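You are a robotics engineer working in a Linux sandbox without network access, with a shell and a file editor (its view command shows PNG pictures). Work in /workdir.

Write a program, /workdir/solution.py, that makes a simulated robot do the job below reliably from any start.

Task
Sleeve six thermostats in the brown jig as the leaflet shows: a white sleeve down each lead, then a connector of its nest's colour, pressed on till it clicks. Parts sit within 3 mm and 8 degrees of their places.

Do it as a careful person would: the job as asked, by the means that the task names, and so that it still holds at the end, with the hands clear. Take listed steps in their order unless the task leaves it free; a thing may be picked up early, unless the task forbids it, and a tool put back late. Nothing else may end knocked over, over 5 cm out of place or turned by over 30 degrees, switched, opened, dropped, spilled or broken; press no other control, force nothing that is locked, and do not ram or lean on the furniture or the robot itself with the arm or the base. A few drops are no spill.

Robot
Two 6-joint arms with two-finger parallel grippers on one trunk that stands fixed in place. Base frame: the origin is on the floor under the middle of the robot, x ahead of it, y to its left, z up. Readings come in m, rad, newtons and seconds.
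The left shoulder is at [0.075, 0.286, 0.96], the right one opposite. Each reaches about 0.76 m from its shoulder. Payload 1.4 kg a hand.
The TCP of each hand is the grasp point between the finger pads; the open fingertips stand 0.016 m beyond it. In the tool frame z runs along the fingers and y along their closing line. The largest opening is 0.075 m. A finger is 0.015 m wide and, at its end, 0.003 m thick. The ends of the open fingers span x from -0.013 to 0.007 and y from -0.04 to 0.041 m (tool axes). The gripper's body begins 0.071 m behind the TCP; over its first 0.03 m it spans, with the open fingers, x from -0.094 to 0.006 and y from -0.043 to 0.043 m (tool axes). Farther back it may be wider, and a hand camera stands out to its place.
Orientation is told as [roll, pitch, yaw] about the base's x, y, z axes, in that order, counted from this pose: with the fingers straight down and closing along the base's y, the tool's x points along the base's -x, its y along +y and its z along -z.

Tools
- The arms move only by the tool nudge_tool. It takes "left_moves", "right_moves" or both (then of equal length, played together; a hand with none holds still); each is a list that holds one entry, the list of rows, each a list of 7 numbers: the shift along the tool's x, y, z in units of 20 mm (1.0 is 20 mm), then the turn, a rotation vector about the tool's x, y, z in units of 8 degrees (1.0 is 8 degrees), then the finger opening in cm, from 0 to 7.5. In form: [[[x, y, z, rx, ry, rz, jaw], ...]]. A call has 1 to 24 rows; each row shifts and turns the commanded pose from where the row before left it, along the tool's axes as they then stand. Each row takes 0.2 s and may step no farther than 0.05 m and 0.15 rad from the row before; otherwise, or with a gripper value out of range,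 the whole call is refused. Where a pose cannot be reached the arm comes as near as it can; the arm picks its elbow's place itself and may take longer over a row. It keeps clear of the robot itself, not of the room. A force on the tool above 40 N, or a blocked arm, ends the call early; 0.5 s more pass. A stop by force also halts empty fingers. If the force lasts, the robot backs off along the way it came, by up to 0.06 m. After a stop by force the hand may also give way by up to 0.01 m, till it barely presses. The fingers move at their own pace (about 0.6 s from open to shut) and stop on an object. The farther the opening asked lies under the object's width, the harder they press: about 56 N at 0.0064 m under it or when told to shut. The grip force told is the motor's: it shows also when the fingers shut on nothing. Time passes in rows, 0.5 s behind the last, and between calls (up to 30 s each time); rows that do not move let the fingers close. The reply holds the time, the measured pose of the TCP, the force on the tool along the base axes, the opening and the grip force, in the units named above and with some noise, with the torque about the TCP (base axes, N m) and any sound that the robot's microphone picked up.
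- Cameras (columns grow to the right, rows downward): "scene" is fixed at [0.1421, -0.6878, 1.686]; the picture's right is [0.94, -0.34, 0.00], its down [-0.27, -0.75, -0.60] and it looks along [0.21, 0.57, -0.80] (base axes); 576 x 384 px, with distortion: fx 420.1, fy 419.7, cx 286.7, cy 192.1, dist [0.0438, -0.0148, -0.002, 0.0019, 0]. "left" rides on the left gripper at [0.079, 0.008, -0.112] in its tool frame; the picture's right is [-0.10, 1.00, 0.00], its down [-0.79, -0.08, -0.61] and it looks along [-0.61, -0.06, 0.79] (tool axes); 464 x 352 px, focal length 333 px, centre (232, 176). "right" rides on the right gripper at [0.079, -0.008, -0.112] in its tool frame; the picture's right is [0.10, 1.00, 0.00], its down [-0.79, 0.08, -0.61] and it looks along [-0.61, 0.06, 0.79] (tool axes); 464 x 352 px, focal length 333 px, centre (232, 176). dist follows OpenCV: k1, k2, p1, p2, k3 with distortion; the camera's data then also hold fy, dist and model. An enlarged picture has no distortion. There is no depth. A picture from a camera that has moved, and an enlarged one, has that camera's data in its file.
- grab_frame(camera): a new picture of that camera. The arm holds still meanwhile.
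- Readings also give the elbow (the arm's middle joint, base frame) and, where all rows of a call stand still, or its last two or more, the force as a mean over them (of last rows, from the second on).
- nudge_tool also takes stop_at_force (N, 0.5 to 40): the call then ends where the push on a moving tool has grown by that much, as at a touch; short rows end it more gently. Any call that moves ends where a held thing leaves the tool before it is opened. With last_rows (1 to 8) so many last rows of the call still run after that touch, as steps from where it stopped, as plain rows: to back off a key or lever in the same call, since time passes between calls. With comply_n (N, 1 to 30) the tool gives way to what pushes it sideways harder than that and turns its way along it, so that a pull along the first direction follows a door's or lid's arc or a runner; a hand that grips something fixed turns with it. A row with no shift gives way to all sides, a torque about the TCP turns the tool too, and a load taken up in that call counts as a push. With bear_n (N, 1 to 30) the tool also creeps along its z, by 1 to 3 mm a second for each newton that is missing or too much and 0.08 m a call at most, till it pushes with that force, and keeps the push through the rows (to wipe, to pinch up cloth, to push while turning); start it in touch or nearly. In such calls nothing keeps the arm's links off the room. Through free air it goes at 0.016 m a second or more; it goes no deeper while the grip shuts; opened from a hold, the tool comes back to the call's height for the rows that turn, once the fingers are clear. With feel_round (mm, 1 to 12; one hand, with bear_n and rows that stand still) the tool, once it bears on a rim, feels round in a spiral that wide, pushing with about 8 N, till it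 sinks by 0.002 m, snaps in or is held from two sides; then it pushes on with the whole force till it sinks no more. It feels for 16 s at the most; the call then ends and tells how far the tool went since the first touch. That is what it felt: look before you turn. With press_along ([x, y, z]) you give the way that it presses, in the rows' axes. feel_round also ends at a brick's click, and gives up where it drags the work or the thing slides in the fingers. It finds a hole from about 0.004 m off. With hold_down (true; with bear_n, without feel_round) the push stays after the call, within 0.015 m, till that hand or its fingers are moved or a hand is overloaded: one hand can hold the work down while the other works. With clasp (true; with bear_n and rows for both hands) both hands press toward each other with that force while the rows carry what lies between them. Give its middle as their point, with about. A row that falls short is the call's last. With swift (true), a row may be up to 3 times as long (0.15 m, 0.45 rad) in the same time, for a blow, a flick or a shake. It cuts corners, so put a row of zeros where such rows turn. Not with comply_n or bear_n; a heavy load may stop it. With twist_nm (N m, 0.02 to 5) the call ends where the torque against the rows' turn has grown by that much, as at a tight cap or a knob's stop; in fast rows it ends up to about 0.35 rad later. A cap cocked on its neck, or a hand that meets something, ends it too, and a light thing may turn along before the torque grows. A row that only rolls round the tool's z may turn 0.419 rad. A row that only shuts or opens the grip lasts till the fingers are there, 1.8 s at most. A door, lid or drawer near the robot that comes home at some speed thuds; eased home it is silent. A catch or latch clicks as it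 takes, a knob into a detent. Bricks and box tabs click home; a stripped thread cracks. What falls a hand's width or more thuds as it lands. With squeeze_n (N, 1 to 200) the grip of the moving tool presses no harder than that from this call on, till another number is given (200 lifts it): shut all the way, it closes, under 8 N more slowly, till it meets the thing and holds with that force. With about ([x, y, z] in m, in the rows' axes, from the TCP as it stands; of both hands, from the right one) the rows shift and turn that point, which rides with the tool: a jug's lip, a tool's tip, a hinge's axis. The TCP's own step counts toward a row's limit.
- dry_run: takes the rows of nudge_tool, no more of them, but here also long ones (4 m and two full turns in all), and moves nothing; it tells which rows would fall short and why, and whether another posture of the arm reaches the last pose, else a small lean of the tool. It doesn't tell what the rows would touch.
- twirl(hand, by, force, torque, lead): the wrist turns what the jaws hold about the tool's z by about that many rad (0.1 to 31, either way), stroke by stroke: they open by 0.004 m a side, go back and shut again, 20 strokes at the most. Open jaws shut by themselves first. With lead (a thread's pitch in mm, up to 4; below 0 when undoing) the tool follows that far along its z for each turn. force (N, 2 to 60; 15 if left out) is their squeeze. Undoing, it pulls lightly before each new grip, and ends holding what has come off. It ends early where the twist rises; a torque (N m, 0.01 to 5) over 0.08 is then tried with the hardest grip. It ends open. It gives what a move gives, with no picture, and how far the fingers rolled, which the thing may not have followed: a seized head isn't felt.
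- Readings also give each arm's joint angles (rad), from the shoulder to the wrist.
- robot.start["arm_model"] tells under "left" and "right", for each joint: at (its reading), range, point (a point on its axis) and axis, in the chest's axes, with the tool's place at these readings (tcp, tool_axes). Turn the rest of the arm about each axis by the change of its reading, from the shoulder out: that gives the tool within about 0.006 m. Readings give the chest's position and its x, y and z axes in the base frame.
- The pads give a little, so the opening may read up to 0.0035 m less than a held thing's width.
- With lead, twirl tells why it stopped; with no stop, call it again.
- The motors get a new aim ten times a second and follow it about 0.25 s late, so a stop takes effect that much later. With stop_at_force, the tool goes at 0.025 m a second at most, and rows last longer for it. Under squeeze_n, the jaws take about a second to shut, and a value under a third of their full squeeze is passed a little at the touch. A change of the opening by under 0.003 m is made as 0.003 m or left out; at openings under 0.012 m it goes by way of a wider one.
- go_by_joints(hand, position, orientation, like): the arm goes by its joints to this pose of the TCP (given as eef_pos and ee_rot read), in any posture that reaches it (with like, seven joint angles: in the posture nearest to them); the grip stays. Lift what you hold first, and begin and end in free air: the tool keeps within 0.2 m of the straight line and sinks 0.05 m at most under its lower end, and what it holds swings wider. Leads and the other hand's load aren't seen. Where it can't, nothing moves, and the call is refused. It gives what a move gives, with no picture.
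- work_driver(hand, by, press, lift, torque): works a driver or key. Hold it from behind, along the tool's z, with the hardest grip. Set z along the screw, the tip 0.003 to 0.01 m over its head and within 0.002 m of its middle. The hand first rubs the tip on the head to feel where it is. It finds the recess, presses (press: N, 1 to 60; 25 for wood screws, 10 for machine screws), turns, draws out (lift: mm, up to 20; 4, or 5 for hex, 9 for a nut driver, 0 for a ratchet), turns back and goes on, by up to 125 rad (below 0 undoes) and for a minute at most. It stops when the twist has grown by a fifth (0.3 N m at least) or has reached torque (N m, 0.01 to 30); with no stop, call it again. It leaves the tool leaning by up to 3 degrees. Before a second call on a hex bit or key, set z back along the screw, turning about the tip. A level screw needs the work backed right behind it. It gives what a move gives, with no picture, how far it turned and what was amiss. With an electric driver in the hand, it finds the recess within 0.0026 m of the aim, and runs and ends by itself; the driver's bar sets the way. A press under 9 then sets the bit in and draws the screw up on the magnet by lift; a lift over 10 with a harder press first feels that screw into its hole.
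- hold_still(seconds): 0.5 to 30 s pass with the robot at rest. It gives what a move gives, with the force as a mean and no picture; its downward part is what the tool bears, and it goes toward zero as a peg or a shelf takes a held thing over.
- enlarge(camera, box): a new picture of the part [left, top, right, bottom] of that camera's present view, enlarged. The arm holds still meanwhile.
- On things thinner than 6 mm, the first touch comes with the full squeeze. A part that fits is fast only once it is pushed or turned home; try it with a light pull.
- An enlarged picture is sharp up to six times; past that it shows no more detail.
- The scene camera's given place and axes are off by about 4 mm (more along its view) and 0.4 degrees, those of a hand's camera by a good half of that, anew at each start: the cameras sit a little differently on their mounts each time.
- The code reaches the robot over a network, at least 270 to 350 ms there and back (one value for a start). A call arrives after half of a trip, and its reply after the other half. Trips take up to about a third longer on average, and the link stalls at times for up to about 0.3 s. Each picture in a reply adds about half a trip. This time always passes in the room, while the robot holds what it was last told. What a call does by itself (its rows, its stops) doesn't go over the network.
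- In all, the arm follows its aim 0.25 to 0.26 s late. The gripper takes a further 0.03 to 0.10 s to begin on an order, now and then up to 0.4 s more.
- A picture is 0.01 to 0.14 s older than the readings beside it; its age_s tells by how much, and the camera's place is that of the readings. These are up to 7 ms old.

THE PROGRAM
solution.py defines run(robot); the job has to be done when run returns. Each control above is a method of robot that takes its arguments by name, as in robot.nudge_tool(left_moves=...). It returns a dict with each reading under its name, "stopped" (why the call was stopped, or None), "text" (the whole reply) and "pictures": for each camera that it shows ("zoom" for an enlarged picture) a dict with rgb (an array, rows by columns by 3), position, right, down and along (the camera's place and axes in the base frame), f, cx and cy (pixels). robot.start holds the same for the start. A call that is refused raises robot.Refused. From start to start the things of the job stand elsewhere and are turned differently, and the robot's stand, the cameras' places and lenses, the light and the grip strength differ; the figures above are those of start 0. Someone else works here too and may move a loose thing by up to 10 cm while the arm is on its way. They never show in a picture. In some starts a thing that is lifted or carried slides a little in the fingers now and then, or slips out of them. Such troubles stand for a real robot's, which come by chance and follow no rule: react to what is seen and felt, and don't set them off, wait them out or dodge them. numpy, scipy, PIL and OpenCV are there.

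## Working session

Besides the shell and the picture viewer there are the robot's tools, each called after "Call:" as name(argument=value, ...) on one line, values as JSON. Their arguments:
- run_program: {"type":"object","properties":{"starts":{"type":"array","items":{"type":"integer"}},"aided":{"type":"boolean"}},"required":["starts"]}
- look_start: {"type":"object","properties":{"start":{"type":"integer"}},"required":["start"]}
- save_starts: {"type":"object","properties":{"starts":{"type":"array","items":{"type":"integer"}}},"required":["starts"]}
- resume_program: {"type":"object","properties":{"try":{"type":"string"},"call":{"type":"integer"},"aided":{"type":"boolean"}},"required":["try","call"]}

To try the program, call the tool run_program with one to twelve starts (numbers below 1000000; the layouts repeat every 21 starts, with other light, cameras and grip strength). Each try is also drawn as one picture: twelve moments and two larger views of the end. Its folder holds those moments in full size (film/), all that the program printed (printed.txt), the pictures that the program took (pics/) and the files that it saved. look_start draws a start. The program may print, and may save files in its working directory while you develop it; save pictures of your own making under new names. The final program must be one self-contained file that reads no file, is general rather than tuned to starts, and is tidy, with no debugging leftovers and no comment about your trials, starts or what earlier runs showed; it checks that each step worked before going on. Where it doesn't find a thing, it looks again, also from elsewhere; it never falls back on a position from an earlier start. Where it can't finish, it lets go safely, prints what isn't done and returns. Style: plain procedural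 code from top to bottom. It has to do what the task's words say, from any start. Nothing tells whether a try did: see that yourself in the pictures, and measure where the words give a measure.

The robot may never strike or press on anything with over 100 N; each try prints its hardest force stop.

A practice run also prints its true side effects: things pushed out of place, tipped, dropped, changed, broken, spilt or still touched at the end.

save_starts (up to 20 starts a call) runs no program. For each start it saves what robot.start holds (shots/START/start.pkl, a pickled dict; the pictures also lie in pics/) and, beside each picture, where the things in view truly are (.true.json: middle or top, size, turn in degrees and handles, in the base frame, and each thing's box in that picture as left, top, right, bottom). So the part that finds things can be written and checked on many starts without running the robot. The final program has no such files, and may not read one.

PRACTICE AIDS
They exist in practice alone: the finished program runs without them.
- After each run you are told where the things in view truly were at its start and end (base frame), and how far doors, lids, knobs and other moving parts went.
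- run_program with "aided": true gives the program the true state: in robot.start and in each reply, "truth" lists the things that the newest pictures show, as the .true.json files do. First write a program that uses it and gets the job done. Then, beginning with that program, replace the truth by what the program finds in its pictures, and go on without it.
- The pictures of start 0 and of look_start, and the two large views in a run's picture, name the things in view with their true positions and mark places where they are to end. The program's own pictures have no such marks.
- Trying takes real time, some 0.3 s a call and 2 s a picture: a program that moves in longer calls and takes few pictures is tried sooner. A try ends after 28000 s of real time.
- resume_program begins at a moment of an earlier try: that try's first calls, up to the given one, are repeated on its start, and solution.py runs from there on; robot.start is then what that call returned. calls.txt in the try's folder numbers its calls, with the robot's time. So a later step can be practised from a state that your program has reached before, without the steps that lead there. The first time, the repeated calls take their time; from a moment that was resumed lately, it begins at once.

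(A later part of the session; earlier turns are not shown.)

```bash
cd /workdir && cat src/30_move.py src/40_see.py
```

```text
# ---------------------------------------------------------------- moving

# Spread of what makes the true hand differ from its reading: joint offsets, sag of the
# joints under the arm's weight, and the shift and tilt of the arm's foot.
ERROR_SPREAD = np.r_[np.full(6, 1.5 * DEG), np.full(4, 2.0 * DEG), np.full(3, 8 * MM), np.full(2, 0.3 * DEG)]
SWING_PLAY = 0.15 * DEG
CRUISE = TABLE + 0.135
PAD_GIVE = 3.5 * MM


def error_basis(arm, p, axes):
    """Shift and turn of the hand (6 rows) for each kind of error (columns)."""
    joints = posture(arm, p, axes)[2]
    across = joints["across"]
    hinges = [(UP, arm["base"]), (across, joints["shoulder"]), (across, joints["elbow"]), (across, joints["knuckle"]),
              (joints["pivot"], joints["wrist"]), (axes[:, 2], joints["wrist"])]
    columns = [np.r_[np.cross(axis, p - at), axis] for axis, at in hinges]
    weight = joints["wrist"] + 0.05 * axes[:, 2]
    columns += [columns[i] * dot(np.cross(weight - hinges[i][1], -UP), hinges[i][0]) / lever
                for i, lever in ((1, 0.5), (2, 0.4), (3, 0.2), (4, 0.2))]
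    columns += [np.r_[e, 0, 0, 0] for e in np.eye(3)]
    columns += [np.r_[np.cross(e, p - arm["base"]), e] for e in np.eye(3)[:2]]
    return np.array(columns).T


def pose_error(arm, p, axes):
    basis = error_basis(arm, p, axes)
    return basis @ arm["errors"] + basis[:, 0] * arm["slack"]


def follow_swing(arm, p, axes):
    """The arm trails its first motor by the play of the gear."""
    swing = heading(p + axes @ arm["wrist"] - arm["base"])
    arm["slack"] = np.clip(arm["slack"] - wrap(swing - arm.get("swing", swing)), -SWING_PLAY, SWING_PLAY)
    arm["swing"] = swing


def learn_errors(arm, reading, tool, information):
    """Fit the arm's errors to all the times that its camera saw where the hand truly was; the newest counts most."""
    basis = error_basis(arm, *reading)
    error = np.r_[tool[0] - reading[0], turn_of(tool[1] @ reading[1].T)] - basis[:, 0] * arm["slack"]
    to_camera = np.eye(6)
    to_camera[:3, 3:] = np.cross(np.eye(3), tool[1] @ arm["mount"][0]).T
    doubt = np.linalg.inv(to_camera.T @ information @ to_camera + np.diag(np.repeat([400.0, 4.0], 3)))
    arm["sightings"] = arm["sightings"][-40:] + [(basis, error, doubt)]
    total, pull = np.diag(1 / ERROR_SPREAD ** 2), np.zeros(len(ERROR_SPREAD))
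    for age, (basis, error, doubt) in enumerate(reversed(arm["sightings"])):
        weight = np.linalg.inv(doubt + np.diag(np.repeat([0.5 * MM, 0.15 * DEG], 3) ** 2) * (1 + age))
        total, pull = total + basis.T @ weight @ basis, pull + basis.T @ weight @ error
    arm["errors"] = np.linalg.solve(total, pull)


def true_pose(arm, reading):
    error = pose_error(arm, *reading)
    return reading[0] + error[:3], turn(error[3:]) @ reading[1]


def reading_for(arm, p, axes):
    error = pose_error(arm, p, axes)
    error = pose_error(arm, p - error[:3], turn(-error[3:]) @ axes)
    return p - error[:3], turn(-error[3:]) @ axes


def tool_pose(arm):
    return true_pose(arm, arm["reading"])


def take_readings(reply):
    world["clock"] = reply["clock"]
    for side, arm in arms.items():
        arm["reading"] = (np.array(reply[side + "_eef_pos"]),
                          Rotation.from_euler("xyz", reply[side + "_ee_rot"]).as_matrix() @ TOOL_DOWN)
        follow_swing(arm, *arm["reading"])
        arm["opening"] = reply[side + "_opening"]
        arm["force"] = np.array(reply[side + "_contact_force"])


def play(arm, poses, rest=0, **options):
    """Send the commanded pose through these poses, told as readings. Returns the last reply."""
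    rows = []
    for p, axes in poses:
        rows.append([*local(arm["aim"], p) / 0.02, *turn_of(arm["aim"][1].T @ axes) / (8 * DEG), arm["jaw"] * 100])
        arm["aim"] = (p, axes)
    for p, axes in poses[:-2]:
        follow_swing(arm, p, axes)
    rows += [[0, 0, 0, 0, 0, 0, arm["jaw"] * 100]] * rest
    for first in range(0, len(rows), 24):
        moves = {arm["side"] + "_moves": [np.array(rows[first:first + 24], float).tolist()]}
        try:
            reply = world["robot"].nudge_tool(**moves, **options)
        except world["robot"].Refused as refusal:
            arm["aim"] = arm["reading"]
            raise Trouble("a move was refused: %s" % refusal) from None
        take_readings(reply)
        if reply["stopped"]:
            log("STOPPED", arm["side"], reply["stopped"], arm["force"]) #dbg
            arm["aim"] = arm["reading"]
            break
    if arm["load"] is not None and (arm["opening"] < arm["width"] - PAD_GIVE or "left the tool" in reply["text"]):
        arm["load"] = None
        raise Trouble("a part slipped out of the %s hand" % arm["side"])
    return reply


def straight(start, goal, pace=0.03, swing=0.12):
    spin = turn_of(goal[1] @ start[1].T)
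    count = int(max(norm(goal[0] - start[0]) / pace, norm(spin) / swing)) + 1
    return [(start[0] + t * (goal[0] - start[0]), turn(t * spin) @ start[1]) for t in np.arange(1, count + 1) / count]


def by_joints(arm, start, goal):
    first, last = posture(arm, *start)[0], posture(arm, *goal)[0]
    count = 2
    while True:
        poses = [pose_at(arm, first + t * (last - first)) for t in np.linspace(0, 1, count + 1)]
        excess = max(max(norm(b[0] - a[0]) / 0.04, norm(turn_of(b[1] @ a[1].T)) / 0.14) for a, b in zip(poses, poses[1:]))
        if excess <= 1:
            return poses[1:]
        count = int(count * excess) + 1


def stacked(poses):
    return np.array([pose[0] for pose in poses]), np.array([pose[1] for pose in poses])


def way_up(arm, pose, height):
    """Poses from this one on till all of the hand is above the height: straight up, then drawn in and leant if the joints
    need that. None if the hand cannot get so high."""
    p, axes = pose
    out, room = unit(flat(p - arm["base"])), joint_room(arm, p, axes) - 0.001
    choices = [(pull, lean) for pull in np.arange(0, 0.21, 0.02) for lean in np.arange(-30, 41, 10) * DEG]
    choices.sort(key=lambda c: c[0] + 0.1 * abs(c[1]))
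    turned = turn(np.array([lean * np.cross(out, UP) for _, lean in choices])) @ axes
    points = np.array([p - pull * out for pull, _ in choices])
    points[:, 2] += np.maximum(height - lowest_point(arm, points, turned), 0)
    good = np.flatnonzero(joint_room(arm, points, turned) > min(0.06, room))
    if not len(good):
        return None
    upright = straight(pose, (flat(p) + points[good[0], 2] * UP, axes), 0.02)
    poses = [pose] + upright[:np.cumprod(joint_room(arm, *stacked(upright)) > min(0.06, room)).sum()]
    return poses + straight(poses[-1], (points[good[0]], turned[good[0]]), 0.02)


def way_is_free(arm, poses, tight):
    """The way must keep its distance, less of it if tight; it may be about as close to things as its two ends are."""
    p, axes = stacked(poses)
    p, axes = np.vstack([p, (p[1:] + p[:-1]) / 2]), np.vstack([axes, axes[1:]])
    ends = [0, len(poses) - 1]
    room = joint_room(arm, p, axes)
    if room.min() < min(0.02, room[ends].min() - (0.03 if tight else 0.001)):
        return False
    wanted, slack = ((1 * MM, 3 * MM), 4 * MM) if tight else ((6 * MM, 10 * MM), 1 * MM)
    return all(gaps.min() > min(least, gaps[ends].min() - slack) for gaps, least in zip(clearance(arm, p, axes, arm["jaw"]), wanted))


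def find_way(arm, goal, tight=False):
    """The legs of a free way, each a list of poses; None if there is no such way."""
    start = tool_pose(arm)
    if norm(goal[0] - start[0]) < 0.07 and norm(turn_of(goal[1] @ start[1].T)) < 0.5:
        if way_is_free(arm, [start] + straight(start, goal, 0.01), False):
            return [straight(start, goal)]
    swings = [posture(arm, *pose)[0][0] for pose in (start, goal)]
    tucked = [[], [pose_at(arm, [np.mean(swings), 0.1, 1.5, 1.0, 0, 0])],
              [pose_at(arm, [swing, -0.4, 1.8, 1.0, 0, 0]) for swing in swings]]
    for between in tucked:
        for height in (CRUISE, CRUISE + 0.04, CRUISE + 0.1):
            up, down = way_up(arm, start, height), way_up(arm, goal, height)
            if up is None or down is None:
                continue
            stops = [up[-1]] + between + [down[-1]]
            middle = sum((by_joints(arm, a, b) for a, b in zip(stops, stops[1:])), [])
            if lowest_point(arm, *stacked(middle)).min() > CRUISE - 0.012 and way_is_free(arm, up + middle + down[::-1], tight):
                return [up[1:] + middle] + [down[-2::-1]] * int(norm(down[-1][0] - goal[0]) > 5 * MM)
    return None


def follow(arm, poses, within):
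    """Go through poses and come to rest near the last one."""
    for _ in range(4):
        arm["aim"] = arm["reading"]
        readings = [arm["aim"]]
        for pose in poses:
            readings += straight(readings[-1], reading_for(arm, *pose), 0.048, 0.148)
        if play(arm, readings[1:-1] + straight(readings[-2], readings[-1], 0.008, 0.05), 1)["stopped"]:
            raise Trouble("the %s arm was stopped on its way" % arm["side"])
        here, poses = tool_pose(arm), poses[-1:]
        if norm(poses[0][0] - here[0]) < within and norm(turn_of(poses[0][1] @ here[1].T)) < 2 * DEG:
            return
    log("off goal", arm["side"], (poses[0][0] - here[0]) / MM, turn_of(poses[0][1] @ here[1].T) / DEG) #dbg
    if norm(poses[0][0] - here[0]) > 2 * within:
        raise Trouble("the %s arm did not get to its goal" % arm["side"])


def travel(arm, p, axes):
    """Take the hand to a pose through free air, over the top of the things on the bench."""
    other = other_arm(arm)
    may_yield = not arm["parking"] and other["load"] is None
    for swing in [None] + [swing for swing in PARKING_SWINGS if may_yield and swing > other["parked"]]:
        if swing:
            park(other, swing)
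        last_try = not may_yield or other["parked"] >= PARKING_SWINGS[-1]
        if arms_gap(arm, p, axes, arm["jaw"], other, tool_pose(other))[0] > (0.012 if last_try else 0.025):
            legs = find_way(arm, (p, axes)) or (last_try or other["parked"]) and find_way(arm, (p, axes), True)
            if legs:
                arm["parked"] = 0
                for leg in legs:
                    follow(arm, leg, 4 * MM if len(legs) > 1 else 10 * MM)
                return
    raise Trouble("no free way for the %s arm" % arm["side"])


def park(arm, swing=PARKING_SWINGS[0]):
    """Fold the arm up to its own side, out of the way of the other one and of the scene camera."""
    if arm["parked"] == swing:
        return
    arm["parking"] = True
    try:
        travel(arm, *parked_pose(arm, swing))
    finally:
        arm["parking"] = False
    arm["parked"] = swing


def step(arm, shift=np.zeros(3), spin=np.zeros(3), about=None, pace=0.01, rest=0, **options):
    """Shift the commanded pose, and turn it about a point."""
    p, axes = arm["aim"]
    lever = np.zeros(3) if about is None else tool_pose(arm)[0] - about
    goal = (p + shift + turn(spin) @ lever - lever, turn(spin) @ axes)
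    return play(arm, straight(arm["aim"], goal, pace), rest, **options)


def set_jaw(arm, opening, **options):
    arm["jaw"] = opening
    return play(arm, [], 1, **options)


# ---------------------------------------------------------------- pictures

def project(view, points):
    inside = local(view["pose"], points)
    return view["centre"] + view["f"] * inside[..., :2] / np.maximum(inside[..., 2:], 1e-3)


def rays(view, pixels):
    slope = (np.asarray(pixels, float) - view["centre"]) / view["f"]
    return unit(np.concatenate([slope, np.ones_like(slope[..., :1])], -1) @ view["pose"][1].T)


def on_level(view, pixels, height):
    ray = rays(view, pixels)
    return view["pose"][0] + ray * (height - view["pose"][0][2]) / np.minimum(ray[..., 2:], -1e-6)


def pixels_per_metre(view, point):
    return view["f"] / local(view["pose"], point)[..., 2]


def in_picture(view, pixels, margin=2):
    size = np.array(view["rgb"].shape[1::-1])
    return np.all((pixels >= margin) & (pixels <= size - 1 - margin), -1)


def sample(image, pixels, outside=0.0):
    shape = pixels.shape[:-1]
    count = int(np.prod(shape))
    padded = np.zeros((-(-count // 1000) * 1000, 2), np.float32)
    padded[:count] = np.clip(pixels.reshape(-1, 2), -9, 9999)
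    values = cv2.remap(image, padded.reshape(-1, 1000, 2), None, cv2.INTER_LINEAR, borderValue=(outside,) * 3)
    return values.reshape((-1,) + image.shape[2:])[:count].reshape(shape + image.shape[2:])


def ramp(x, low, high):
    return np.clip((x - low) / (high - low), 0, 1)


def new_view(picture, white, pose=None):
    """A picture with its camera, and how much each pixel has of the colours that matter."""
    rgb = picture["rgb"].astype(np.float32) * white.astype(np.float32)
    logs = np.log(cv2.GaussianBlur(rgb, (0, 0), 0.6) + 8)
    warm, cold = logs[..., 0] - logs[..., 1], logs[..., 2] - logs[..., 1]
    lens = np.stack([picture["right"], picture["down"], picture["along"]], 1)
    view = dict(rgb=rgb, grey=rgb.mean(2), warm=warm, cold=cold, f=picture["f"], arm=None,
                centre=np.array([picture["cx"], picture["cy"]]) - 0.5,
                pose=pose or (np.array(picture["position"]), Rotation.from_matrix(lens).as_matrix()),
                red=ramp(warm + cold, 0.35, 0.7), blue=ramp(cold - warm, 0.35, 0.7),
                yellow=ramp(-cold - 1.5 * warm, 0.1, 0.35), free=np.ones(rgb.shape[:2], np.float32))
    view["brown"] = ramp(warm, 0.14, 0.3) * (1 - view["red"]) * (1 - view["yellow"])
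    return view


def camera_pose(arm, tool):
    return placed(tool, arm["mount"][0] + arm["shift"]), tool[1] @ arm["mount"][1]


def tool_of(arm, camera, shift):
    axes = camera[1] @ arm["mount"][1].T
    return camera[0] - axes @ (arm["mount"][0] + shift), axes


def finger_outlines(opening):
    corners = [(7, 16, 3), (-6, 16, 3), (7, -12, 7), (-34, -12, 7), (7, -55, 25), (-95, -50, 25)]
    for sign in (-1, 1):
        for rows in (corners[:4], corners[2:]):
            yield np.array([(x, sign * (opening / MM / 2 + y), z) for x, z, thick in rows for y in (0, thick)]) * MM
    yield np.array([(x, y, z) for x in (7, -95) for y in (-65, 65) for z in (-60, -80)]) * MM


def blank_out(weights, view, points, nearest=0.02):
    if local(view["pose"], points)[:, 2].min() > nearest:
        hull = cv2.convexHull(np.clip(project(view, points), -9999, 9999).round().astype(np.int32))
        cv2.fillConvexPoly(weights, hull, 0.0)


def hand_view(arm, picture):
    view = new_view(picture, arm["white"])
    view["reading"] = tool_of(arm, view["pose"], np.zeros(3))
    tool = true_pose(arm, view["reading"])
    view["pose"], view["arm"] = camera_pose(arm, tool), arm
    for outline in finger_outlines(arm["opening"]):
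        blank_out(view["free"], view, placed(tool, outline), -1)
    view["free"] = cv2.erode(view["free"], np.ones((2 * int(view["f"] / 200) + 1,) * 2, np.uint8))
    return view


def camera_of(arm):
    """A hand's camera as it stands now, or the scene camera if arm is None."""
    whole = world["robot"].start["pictures"][arm["side"] if arm else "scene"]
    pose = camera_pose(arm, tool_pose(arm)) if arm else world["scene"]
    return dict(pose=pose, f=whole["f"], centre=np.array([whole["cx"], whole["cy"]]), rgb=whole["rgb"])


def look(arm, point=None, zoom=1.0):
    """A picture from a hand's camera, or from the scene camera if arm is None, enlarged about a point."""
    name = arm["side"] if arm else "scene"
    size = np.array(camera_of(arm)["rgb"].shape[1::-1])
    middle = size / 2 if point is None else project(camera_of(arm), point)
    span = np.round(size / zoom)
    corner = np.clip(np.round(middle - span / 2), 0, size - span)
    if arm and zoom == 1:
        picture = world["robot"].grab_frame(camera=name)["pictures"][name]
    else:
        picture = world["robot"].enlarge(camera=name, box=[int(x) for x in (*corner, *(corner + span))])["pictures"]["zoom"]
    view = hand_view(arm, picture) if arm else new_view(picture, world["white"], world["scene"])
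    keep(view, picture) #dbg
    return view


def look_closely(arm, point, width):
    """A picture that is enlarged so as to show about this width round a point."""
    camera = camera_of(arm)
    return look(arm, point, np.clip(camera["rgb"].shape[1] / (pixels_per_metre(camera, point) * width), 1, 6))
def keep(view, picture): #dbg
    world["shots"] = view["n"] = world.get("shots", 0) + 1 #dbg
    arm = view["arm"] #dbg
    pickle.dump(dict(picture=picture, pose=view["pose"], reading=view.get("reading"), clock=world.get("clock"), arm=arm and {k: v for k, v in arm.items() if k != "sightings"}, world={k: v for k, v in world.items() if k != "robot"}), open("v%03d.pkl" % view["n"], "wb")) #dbg


def white_balance(rgb):
    """Gains that make the bench grey; it fills most of a picture of the work."""
    pixels = rgb.reshape(-1, 3).astype(float) + 8
    cast = np.median(np.log(pixels / pixels[:, 1:2]), axis=0)
    return np.exp(-cast)


def fit_edges(view, outline, x, spread, reaches, image=None):
    """Fit the numbers x so that the outline comes to lie on edges of the picture.

    outline(x) gives pixels (n, 2, 2): points and their neighbours along the edge. spread is how far x
    may be off, reaches how far (pixels) an edge is sought in each round. Returns x, its information
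    matrix, and for each point how far it lies from its edge (inf with no edge, nan if out of sight).
    """
    image = cv2.GaussianBlur(view["rgb"] if image is None else image, (0, 0), 0.7)
    image = image.reshape(image.shape[:2] + (-1,))
    first, prior = np.array(x, float), np.diag(1 / np.square(spread))
    x = first.copy()
    for reach in reaches:
        pixels = outline(x)
        along = unit(pixels[:, 1] - pixels[:, 0])
        normal = np.stack([-along[:, 1], along[:, 0]], 1)
        offsets = np.arange(-reach - 1, reach + 1.01, 0.25)
        line = pixels[:, :1] + normal[:, None] * offsets[:, None]
        profile = np.mean([sample(image, line + t * along[:, None]) for t in (-1, 0, 1)], 0).reshape(len(line), len(offsets), -1)
        slope = norm(profile[:, 8:] - profile[:, :-8]) * (1 - 0.3 * (offsets[4:-4] / reach) ** 2)
        best = slope.argmax(1)
        found, strength = offsets[4:-4][best], slope.max(1)
        seen = (sample(view["free"], pixels[:, 0] + normal * found[:, None]) > 0.99) & in_picture(view, pixels[:, 0], 4)
        usable = seen * ramp(strength, 5, 20) * (best > 0) * (best < slope.shape[1] - 1)
        slopes = jacobian(lambda y: dot(outline(y)[:, 0], normal), x)[1]
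        change = np.zeros(len(x))
        for width in np.geomspace(reach, max(reach / 4, 0.5), 6):
            weights = usable / (1 + ((found - slopes @ change) / width) ** 2) ** 2 / (1 + width) ** 2
            information = (slopes.T * weights) @ slopes
            change = np.linalg.solve(information + prior, slopes.T @ (weights * found) + prior @ (first - x))
        x = x + change
    miss = np.where(usable > 0.2, abs(found - slopes @ change), np.inf)
    return x, information, np.where(seen, miss, np.nan)


def edge_line(a, b, count):
    points = np.array(a) + np.linspace(0.1, 0.9, count)[:, None] * (np.array(b) - np.array(a))
    return np.stack([points, points + 0.1 * MM * unit(np.array(b) - np.array(a))], 1)


def edge_box(x, y, z, counts):
    """Edges of a level rectangle; counts are the points on a side along x and on one along y."""
    lines = [edge_line((x[0], at, z), (x[1], at, z), counts[0]) for at in y]
    return np.vstack(lines + [edge_line((at, y[0], z), (at, y[1], z), counts[1]) for at in x])


def edge_ring(middle, radius, count):
    angles = np.arange(count)[:, None] * 2 * np.pi / count + np.array([0, 0.02])
    return np.array(middle) + radius * np.stack([np.cos(angles), np.sin(angles), 0 * angles], -1)
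```

```bash
cd /workdir && cat src/50_bench.py src/60_parts.py
```

```text
# ---------------------------------------------------------------- the jig, the holder and the leaflet

# The jig's frame lies in its top, amid the nests; y runs along the row, the coloured dots lie at -x.
DOTS = np.array([(-21 * MM, y, 0) for y in NEST_Y])
JIG_EDGES = np.vstack([edge_box((-32 * MM, 24 * MM), (-156 * MM, 156 * MM), 0, (8, 50))]
                      + [edge_box((-9.6 * MM, 9.6 * MM), (y - 15.6 * MM, y + 15.6 * MM), 0, (5, 7)) for y in NEST_Y]
                      + [edge_ring(middle, 7 * MM, 16) for middle in DOTS])
HOLDER_EDGES = np.vstack([edge_box((-84 * MM, 84 * MM), (-62 * MM, 62 * MM), 0, (24, 18))]
                         + [edge_ring(middle, 5.3 * MM, 12) for middle in HOLDER_HOLES])
LEAFLET_SIZE, LEAFLET_LEAN = (0.421, 0.304), 29.5 * DEG


def grid(xs, ys, z=0.0):
    return np.stack(np.broadcast_arrays(np.asarray(xs)[:, None], np.asarray(ys)[None], z), -1)


def level_frame(x, height):
    return np.array([x[0], x[1], height]), yawed(x[2])


def jig_score(view, pixels_of):
    """How well the picture shows the jig where pixels_of puts the points of the jig's frame."""
    def mean(name, points):
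        return sample(view[name] * view["free"], pixels_of(points.reshape(-1, 3))).mean(-1)

    ys = np.linspace(-150, 150, 26) * MM
    score = mean("brown", grid(np.array([-8, 12, 20]) * MM, ys))
    score = score - mean("brown", grid(np.array([-44, 36]) * MM, ys))
    score = score - 0.3 * mean("brown", grid(np.array([-20, 0, 20]) * MM, np.array([-172, 172]) * MM))
    for middle, colour in zip(DOTS, world.get("colours", [None] * 6)):
        spot = middle + grid(np.array([-3, 3]) * MM, np.array([-3, 3]) * MM)
        score = score + (mean(colour, spot) if colour else sum(mean(name, spot) for name in COLOURS)) / 4
    return score


def find_jig(view):
    """Place and heading of the jig, sought all over the bench in front of the robot, or None."""
    xs, ys = np.arange(0.1, 0.9, 0.004), np.arange(-0.8, 0.8, 0.004)
    brown = sample(view["brown"] * view["free"], project(view, grid(xs, ys, JIG_TOP)))
    square = grid(np.arange(-50, 51) * 0.004, np.arange(-50, 51) * 0.004)
    guesses = []
    for angle in np.arange(0, 180, 3) * DEG:
        across, along = np.abs(square @ yawed(angle))[..., :2].transpose(2, 0, 1)
        inside = (across < 0.028) & (along < 0.156)
        around = (across < 0.05) & (along < 0.19) & ~inside
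        match = cv2.filter2D(brown, -1, (inside / inside.sum() - around / around.sum()).astype(np.float32),
                             borderType=cv2.BORDER_CONSTANT)
        i, j = np.unravel_index(match.argmax(), match.shape)
        guesses.append((match[i, j], xs[i], ys[j], angle))
    quality, x, y, angle = max(guesses)
    if quality < 0.25:
        return None
    near = np.array([(*(np.array([x, y, 0]) + yawed(a) @ [u, v, 0])[:2], a) for a in angle + np.array([-2, 0, 2, 178, 180, 182]) * DEG
                     for u in np.arange(-12, 13, 3) * MM for v in np.arange(-72, 73, 3) * MM])
    origins = np.c_[near[:, :2], np.full(len(near), JIG_TOP)]
    score = jig_score(view, lambda points: project(view, origins[:, None] + points @ yawed(near[:, 2]).transpose(0, 2, 1)))
    return near[score.argmax()] if score.max() > 0.9 else None


def fit_level(view, edges, x, height, reaches):
    x, _, miss = fit_edges(view, lambda y: project(view, placed(level_frame(y, height), edges)), x,
                           (0.01, 0.01, 0.05), reaches)
    return x, np.mean(miss < 1.2)


def dot_colours(view):
    spots = project(view, placed(world["jig"], DOTS[:, None] + edge_ring((0, 0, 0), 5 * MM, 12)[:, 0]))
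    return np.array([sample(view[name] * view["free"], spots).mean(1) for name in COLOURS]).T


def find_holder(view):
    """Place and heading of the holder, found by its six white sleeves, or None."""
    size = 2 * int(8 * MM * pixels_per_metre(view, world["jig"][0])) + 3
    pale = cv2.GaussianBlur(view["rgb"].min(2), (0, 0), 0.8)
    ridge = cv2.dilate(ramp(cv2.morphologyEx(pale, cv2.MORPH_TOPHAT, np.ones((size, size), np.uint8)), 25, 80),
                       np.ones((3, 3), np.uint8))
    xs, ys = np.arange(-0.2, 0.25, 0.002), np.arange(-0.55, 0.55, 0.002)
    feet = placed(world["jig"], grid(xs, ys, HOLDER_TOP - JIG_TOP))
    standing = np.mean([sample(ridge, project(view, feet + h * UP)) for h in np.arange(4, 50, 5) * MM], 0)
    standing -= 0.5 * np.mean([sample(ridge, project(view, feet + h * UP)) for h in np.array([-12, -7, 57, 62]) * MM], 0)
    match = np.mean([ndimage.shift(standing, -offset[:2] / 0.002, order=1) for offset in HOLDER_SLEEVES], 0)
    if match.max() < 0.45:
        return None
    return np.r_[feet[np.unravel_index(match.argmax(), match.shape)][:2], heading(world["jig"][1][:, 0])]


def leaflet_edges(inset):
    """The rim of the leaflet, in a level frame amid its lower edge."""
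    width, height = LEAFLET_SIZE[0] / 2 - inset, (inset, LEAFLET_SIZE[1] - inset)
    return edge_box(height, (-width, width), 0, (20, 20)) @ turn([0, LEAFLET_LEAN - 90 * DEG, 0]).T


def find_leaflet(view):
    """Place and heading of the leaflet that stands behind the jig, or None."""
    bench = np.median(sample(view["grey"], project(view, placed(world["jig"], edge_box((-0.06, 0.06), (-0.1, 0.2), -0.014, (9, 9))))))
    paper = cv2.GaussianBlur(ramp(view["rgb"].min(2) / bench, 1.4, 1.9), (0, 0), 1)
    x, y, angle = combinations(np.arange(0.08, 0.35, 0.01), np.arange(-0.3, 0.31, 0.015), np.arange(-24, 25, 4) * DEG)
    origins = placed(world["jig"], np.c_[x, y, np.full(len(x), TABLE - JIG_TOP)])
    axes = world["jig"][1] @ yawed(angle)
    inner, outer = (project(view, origins[:, None] + leaflet_edges(inset)[:, 0] @ axes.transpose(0, 2, 1)) for inset in (0.01, -0.01))
    score = ((sample(paper, inner) - sample(paper, outer)) * in_picture(view, outer)).mean(1)
    best = score.argmax()
    if score[best] < 0.25:
        return None
    return fit_level(view, leaflet_edges(0), np.r_[origins[best, :2], heading(axes[best, :, 0])], TABLE, (5, 3, 2))[0]


def moved_camera(view, x):
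    return dict(view, pose=(view["pose"][0] + x[:3], turn(x[3:]) @ view["pose"][1]))


def locate_camera(view, doubt=1.5 * DEG):
    """Correct a hand picture's camera pose by the jig in it. Tells whether that worked."""
    pixels = view["f"] * doubt
    reach = np.arange(-1, 1.01, min(0.25, view["f"] / 110 / pixels)) * pixels
    shifts = grid(reach, reach)[..., :2].reshape(-1, 1, 2)
    guesses = []
    for roll in np.arange(-(doubt // (2 * DEG)), doubt // (2 * DEG) + 1) * 2 * DEG:
        rolled = moved_camera(view, np.r_[0, 0, 0, roll * view["pose"][1][:, 2]])
        score = jig_score(view, lambda points: project(rolled, placed(world["jig"], points)) + shifts)
        score -= 0.02 * norm(shifts[:, 0]) / pixels
        swing = np.cross(rays(rolled, view["centre"] + shifts[score.argmax(), 0]), rolled["pose"][1][:, 2])
        guesses.append((score.max(), roll, turn_of(turn(swing) @ turn(roll * view["pose"][1][:, 2]))))
    score, _, spin = max(guesses)
    x = np.r_[0, 0, 0, spin if score > 0.3 else np.zeros(3)]
    edges = placed(world["jig"], JIG_EDGES)
    edges = edges[in_picture(view, project(moved_camera(view, x), edges[:, 0]), -20)]
    if len(edges) < 40:
        return False
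    scale = view["f"] / 333
    x, information, miss = fit_edges(view, lambda y: project(moved_camera(view, y), edges), x, np.r_[[0.01] * 3, [doubt] * 3],
                                     (8 * scale, 5 * scale, 3 * scale, 2 + scale / 2, 2))
    hits = np.sum(miss < 0.8 + 0.2 * scale)
    view["fit"] = (hits, np.sum(~np.isnan(miss)), x) #dbg
    if hits < 40 or hits < 0.5 * np.sum(~np.isnan(miss)):
        return False
    view["pose"], view["located"] = moved_camera(view, x)["pose"], True
    learn_errors(view["arm"], view["reading"], tool_of(view["arm"], view["pose"], view["arm"]["shift"]), information)
    return True


def calibrate_camera(arm):
    """Find how the camera sits on its mount, from the open fingertips against the light wall."""
    view = look(arm, tool_pose(arm)[0], 1.7)
    tool = true_pose(arm, view["reading"])
    tips = placed(tool, [(6 * MM, s * (arm["opening"] / 2 + 1.2 * MM), 15.7 * MM) for s in (-1, 1)])
    grey = cv2.GaussianBlur(view["grey"], (0, 0), 0.7)
    seen = []
    for u, v in project(view, tips).astype(int):
        left, top = max(u - 36, 0), max(v - 40, 0)
        patch = cv2.resize(grey[top:v + 50, left:u + 36], None, fx=4, fy=4, interpolation=cv2.INTER_CUBIC)
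        wall, finger = np.median(patch[:40]), np.percentile(patch, 5)
        labels = ndimage.label(patch < (wall + finger) / 2)[0]
        rows, columns = np.nonzero(labels == np.bincount(labels[-1], minlength=2)[1:].argmax() + 1)
        if wall < 1.6 * finger + 15 or len(rows) < 2000 or rows.min() < 8:
            return False
        end = rows < rows.min() + 10
        seen.append((np.array([columns[end].mean(), rows.min() - 0.5]) - 1.5) / 4 + (left, top))
    shift = np.zeros(3)
    for _ in range(3):
        miss, slopes = jacobian(lambda x: (project(view, tips - tool[1] @ x) - seen).ravel(), shift)
        shift -= np.linalg.lstsq(slopes, miss, rcond=None)[0]
    log("mount", arm["side"], shift / MM, miss) #dbg
    if norm(shift) > 9 * MM or norm(miss) > 4:
        return False
    arm["shift"] = arm["shift"] + shift
    return True


# ---------------------------------------------------------------- the parts in pictures

def block(x, y, z):
    return np.array([(a, b, c) for a in x for b in y for c in z]) * MM


def spindle(profile, x=0, y=0):
    """Points round a turned shape, given as pairs of height and radius in mm."""
    return np.vstack([edge_ring((x, y, z), radius, 16)[:, 0] for z, radius in profile]) * MM


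# A thermostat's frame lies amid its foot, x toward the grey screw. A connector's or a sleeve's lies in its lower
# end, z along it. Shapes are convex solids in drawing order: points, whether they have the part's colour, and
# for those that can hide the rest, the side from which they do.
LEAD_TOP, LEAD_RADIUS = 94 * MM, 1.2 * MM
SLEEVE_LENGTH, SLEEVE_RADIUS = 66 * MM, 2.5 * MM
CONNECTOR_LENGTH, CONNECTOR_RADIUS = 26 * MM, 4.5 * MM
SLEEVE_FOOT, CONNECTOR_DEPTH = 9 * MM, 12 * MM
SHAPES = dict(
    thermostat=[(block((-13, 13), (-6.5, 6.5), (5.5, 7)), 1, None),
                (block((-8, 4), (6.3, 7.6), (5, 8)), 1, None),
                (block((-2, 10), (-7.6, -6.3), (5, 8)), 1, None),
                (block((-14, -13), (-4.7, 4.7), (2, 7)), 1, None),
                (spindle([(7, 2), (8.5, 2)], 6, -1), 0, None),
                (spindle([(10, 1.2), (94, 1.2)]), 0, None),
                (block((-15, 15), (8.3, 9), (0, 9)), 0, (0, 1, 0)),
                (block((-15, 15), (-9, -8.3), (0, 9)), 0, (0, -1, 0)),
                (block((14.3, 15), (-9, 9), (0, 9)), 0, (1, 0, 0))],
    connector=[(spindle([(0, 4.5), (17, 4.5), (20, 3.5)]), 1, None),
               (spindle([(20, 2), (24.5, 2), (26, 1.1)]), 0, (0, 0, 1))])
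BALL = spindle([(-1, 0), (-0.7, 0.7), (0, 1), (0.7, 0.7), (1, 0)]) / MM
WIDTHS = dict(thermostat=2 * LEAD_RADIUS, sleeve=2 * SLEEVE_RADIUS, connector=2 * CONNECTOR_RADIUS)
MIDDLES = dict(thermostat=7 * MM * UP, connector=10 * MM * UP, sleeve=33 * MM * UP)


def middle_of(part):
    return placed(part["frame"], MIDDLES[part["kind"]])


def moved_frame(frame, x, about):
    spin = turn(x[3:])
    return about + x[:3] + spin @ (frame[0] - about), spin @ frame[1]


def hull_distance(pixels, spots):
    """How far spots lie outside the convex hull of pixels."""
    hull = pixels[cv2.convexHull(pixels.astype(np.float32), returnPoints=False)[:, 0]]
    along = np.roll(hull, -1, 0) - hull
    real = norm(along) > 1e-3
    normals = unit(along[real]) @ np.array([[0.0, -1.0], [1.0, 0.0]])
    return (spots @ normals.T - dot(hull[real], normals)).max(-1, initial=-1e3)


def paint(patch, kind, frame):
    image = np.zeros(patch["image"].shape)
    eye = local(frame, patch["pose"][0])
    for points, coloured, side in SHAPES[kind]:
        if side is None or dot(eye - points[0], np.array(side)) > 0:
            cover = np.clip(0.5 - hull_distance(project(patch, placed(frame, points)), patch["spots"]), 0, 1)
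            image += cover * (coloured - image)
    return image


def colour_strength(view, colour):
    warm, cold = view["warm"], view["cold"]
    return {"red": warm + cold - 0.15, "blue": cold - warm, "yellow": -cold - 1.2 * warm}[colour]


def off_dots(view, colour):
    """Weights that leave out the fingers, and the jig's dots of this colour."""
    weights = view["free"].copy()
    for middle, name in zip(DOTS, world["colours"]):
        if name == colour:
            blank_out(weights, view, placed(world["jig"], edge_ring(middle, 8.5 * MM, 20)[:, 0]))
    return weights


def unhidden(view, part):
    """The picture without what may hide a part or be taken for it: the other hand, and the other parts."""
    free, eye = view["free"].copy(), view["pose"][0]
    for arm in arms.values():
        if arm is not view["arm"]:
            for outline in finger_outlines(arm["opening"]):
                blank_out(free, view, placed(tool_pose(arm), outline))
    for other in world["parts"]:
        if other is not part and not other.get("held"):
            for a, b, radius in rods_of(other):
                if other.get("colour") == part.get("colour") or norm(b - eye) < norm(middle_of(part) - eye):
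                    blank_out(free, view, np.vstack([end + (radius + 0.7 * MM) * BALL for end in (a, b)]))
    return dict(view, free=free)


def cut_patch(view, part, margin, detail=2600):
    """The part's surroundings in a picture, scaled down, as the share that each pixel has of the part's colour."""
    corners = project(view, placed(part["frame"], SHAPES[part["kind"]][0][0]))
    scale = pixels_per_metre(view, middle_of(part))
    shrink = max(1, int(round(scale / detail)))
    low = np.clip(corners.min(0) - margin * scale, 0, None).astype(int)
    high = np.minimum(corners.max(0) + margin * scale, view["rgb"].shape[1::-1]).astype(int)
    size = (high - low) // shrink
    if size.min() < 6:
        return None

    def shrunk(image):
        image = image[low[1]:low[1] + size[1] * shrink, low[0]:low[0] + size[0] * shrink]
        return image.reshape(size[1], shrink, size[0], shrink).mean((1, 3))

    weights = shrunk(view["free"] if part.get("held") else off_dots(view, part["colour"]))
    strength = colour_strength(view, part["colour"])
    inside = shrunk(strength)[(shrunk(view[part["colour"]]) > 0.5) & (weights > 0.5)]
    if len(inside) < 8:
        return None
    level = np.median(inside)
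    return dict(pose=view["pose"], f=view["f"] / shrink, centre=(view["centre"] - low + 0.5) / shrink - 0.5,
                image=shrunk(ramp(strength, 0.25 * level, 0.6 * level)), weights=weights, level=level,
                strength=shrunk(strength), scale=scale / shrink, spots=np.moveaxis(np.indices(size[::-1])[::-1], 0, -1).astype(float))


def freedom(shifts=(), turns=()):
    return np.array([np.r_[v, 0, 0, 0] for v in shifts] + [np.r_[0, 0, 0, v] for v in turns])


ON_LEVEL = freedom(5 * MM * np.eye(3)[:2], [0.2 * UP])


def across_sight(view, part):
    """The ways in which one picture can tell that a part is off, if its height is not known better than its place."""
    side = across_view(view, middle_of(part))
    return freedom(5 * MM * np.array([side, np.cross(unit(middle_of(part) - view["pose"][0]), side)]), [0.2 * UP])


def fit_part(views, part, ways, reach=3 * MM):
    """The part's frame that best explains the pictures, and how well it does (0 to 1).

    ways holds the shifts and turns by which it may be off.
    """
    patches = [cut_patch(view, part, reach + 4 * MM) for view in views]
    if any(patch is None for patch in patches):
        return part["frame"], 0.0
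    x, about = np.zeros(len(ways)), middle_of(part)

    def painted(y):
        return [paint(patch, part["kind"], moved_frame(part["frame"], y @ ways, about)) for patch in patches]

    def misfit(y):
        return np.concatenate([(band * cv2.GaussianBlur((image - patch["image"]) * patch["weights"], (0, 0),
                                                        max(blur * patch["scale"], 0.6))).ravel()
                               for image, patch, band in zip(painted(y), patches, bands)])

    for blur in np.geomspace(reach / 1.5, 0.25 * MM, 6):
        bands = [ramp(cv2.GaussianBlur(image, (0, 0), max((blur + 0.5 * MM) * patch["scale"], 1)), 0, 0.05)
                 for image, patch in zip(painted(x), patches)]
        for _ in range(2):
            miss, slopes = jacobian(misfit, x, 2e-3)
            x -= np.linalg.solve(slopes.T @ slopes + 0.5 * np.eye(len(x)), slopes.T @ miss + 0.5 * x).clip(-1, 1)
    shares = [np.sum(np.minimum(image, patch["image"]) * patch["weights"])
              / max(np.sum(np.maximum(image, patch["image"] * band) * patch["weights"]), 0.4 * image.sum(), 1)
              for image, patch, band in zip(painted(x), patches, bands)]
    return moved_frame(part["frame"], x @ ways, about), min(shares)


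def across_view(view, point, direction=UP):
    """The direction square to both the line of sight and a rod."""
    return unit(np.cross(direction, point - view["pose"][0]))


def find_rod(view, a, b, radius, reach, slant):
    """How far a rod lies beside the line from a to b at both ends, and how clearly its two sides show (0 to 1)."""
    side, pitch = across_view(view, a, b - a), 0.05 * MM
    offsets = np.arange(-int((reach + radius + MM) / pitch), int((reach + radius + MM) / pitch) + 1) * pitch
    stations = np.linspace(0, 1, 60)
    pixels = project(view, a + stations[:, None, None] * (b - a) + offsets[:, None] * side)
    blur = max(0.1 * MM, 0.7 / pixels_per_metre(view, a)) / pitch
    strip = np.log(sample(view["rgb"], pixels) + 15)
    slope = norm(ndimage.gaussian_filter(strip, (1.2, blur, 0), order=(0, 1, 0))) * blur
    visible = ndimage.minimum_filter((sample(view["free"], pixels) > 0.99) & in_picture(view, pixels), (5, int(6 * blur)))
    edge = slope / (slope + 0.03) * visible
    half = int(round(radius / pitch))
    pair = np.sqrt(np.roll(edge, half, 1) * np.roll(edge, -half, 1))
    usable = (np.roll(visible, half, 1) & np.roll(visible, -half, 1))[:, len(offsets) // 2]
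    if usable.sum() < 8:
        return 0.0, 0.0, 0.0
    middle = stations[usable].mean()
    leans = np.arange(-int(slant / (2 * pitch)), int(slant / (2 * pitch)) + 1) * 2 * pitch
    places = np.flatnonzero(abs(offsets) <= reach)
    columns = places + np.round(np.multiply.outer(leans, stations[usable] - middle) / pitch).astype(int)[..., None]
    score = np.take_along_axis(pair[usable][None], columns.clip(0, len(offsets) - 1), 2).mean(1)
    weights = ramp(score, score.max() - 0.02, score.max())
    weights *= abs(places - places[score.max(0).argmax()]) < 0.5 * MM / pitch
    lean, place = weights.sum(1) @ leans / weights.sum(), weights.sum(0) @ offsets[places] / weights.sum()
    return place - middle * lean, place + (1 - middle) * lean, score.max()


def find_end(view, frame, radius, length, reach):
    """How far the lower end of a round part lies beside and above where it is thought to be, and how clearly it shows."""
    foot, axis = frame[0], frame[1][:, 2]
    side = across_view(view, foot, axis)
    near = np.cross(axis, side) * np.sign(np.cross(axis, side) @ (view["pose"][0] - foot))
    underside = (view["pose"][0] - foot) @ axis < -0.1 * norm(view["pose"][0] - foot)
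    angles = np.linspace(-1.3, 1.3, 16)[:, None, None] + np.array([0, 0.01])[:, None]
    arcs = [foot + radius * (np.sin(angles) * side + way * np.cos(angles) * near) for way in ((1, -1) if underside else (1,))]
    flanks = [edge_line(foot + way * radius * side, foot + way * radius * side + reaching * axis, 10)
              for reaching in (length, -4 * MM) for way in (-1, 1)]
    weights = np.r_[np.full(16 * len(arcs), 0.5 / 16 / len(arcs)), np.full(20, 0.5 / 20), np.full(20, -0.15 / 20)]
    pixels = project(view, np.vstack(arcs + flanks))
    along = unit(pixels[:, 1] - pixels[:, 0])
    steps = project(view, foot + MM * np.array([side, axis])) - project(view, foot)
    beside, above = (np.arange(-r, r + 1e-9, 0.15 * MM) for r in reach)
    shifts = grid(beside, above)[..., :2] / MM @ steps
    blur = max(0.8, 0.12 * MM * pixels_per_metre(view, foot))
    image = np.log(view["rgb"] + 15)
    slopes = [ndimage.gaussian_filter(image, (blur, blur, 0), order=order) * blur for order in ((0, 1, 0), (1, 0, 0))]
    score = 0
    for pixel, way, weight in zip(pixels[:, 0], along, weights):
        slope = norm(sample(slopes[0], pixel + shifts) * way[1] - sample(slopes[1], pixel + shifts) * way[0])
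        score = score + weight * slope / (slope + 0.04)
    i, j = np.unravel_index(score.argmax(), score.shape)
    peak = ramp(score, score.max() - 0.04, score.max()) * (norm(grid(beside - beside[i], above - above[j])) < 0.5 * MM)
    return peak.sum(1) @ beside / peak.sum(), peak.sum(0) @ above / peak.sum(), score.max()
```

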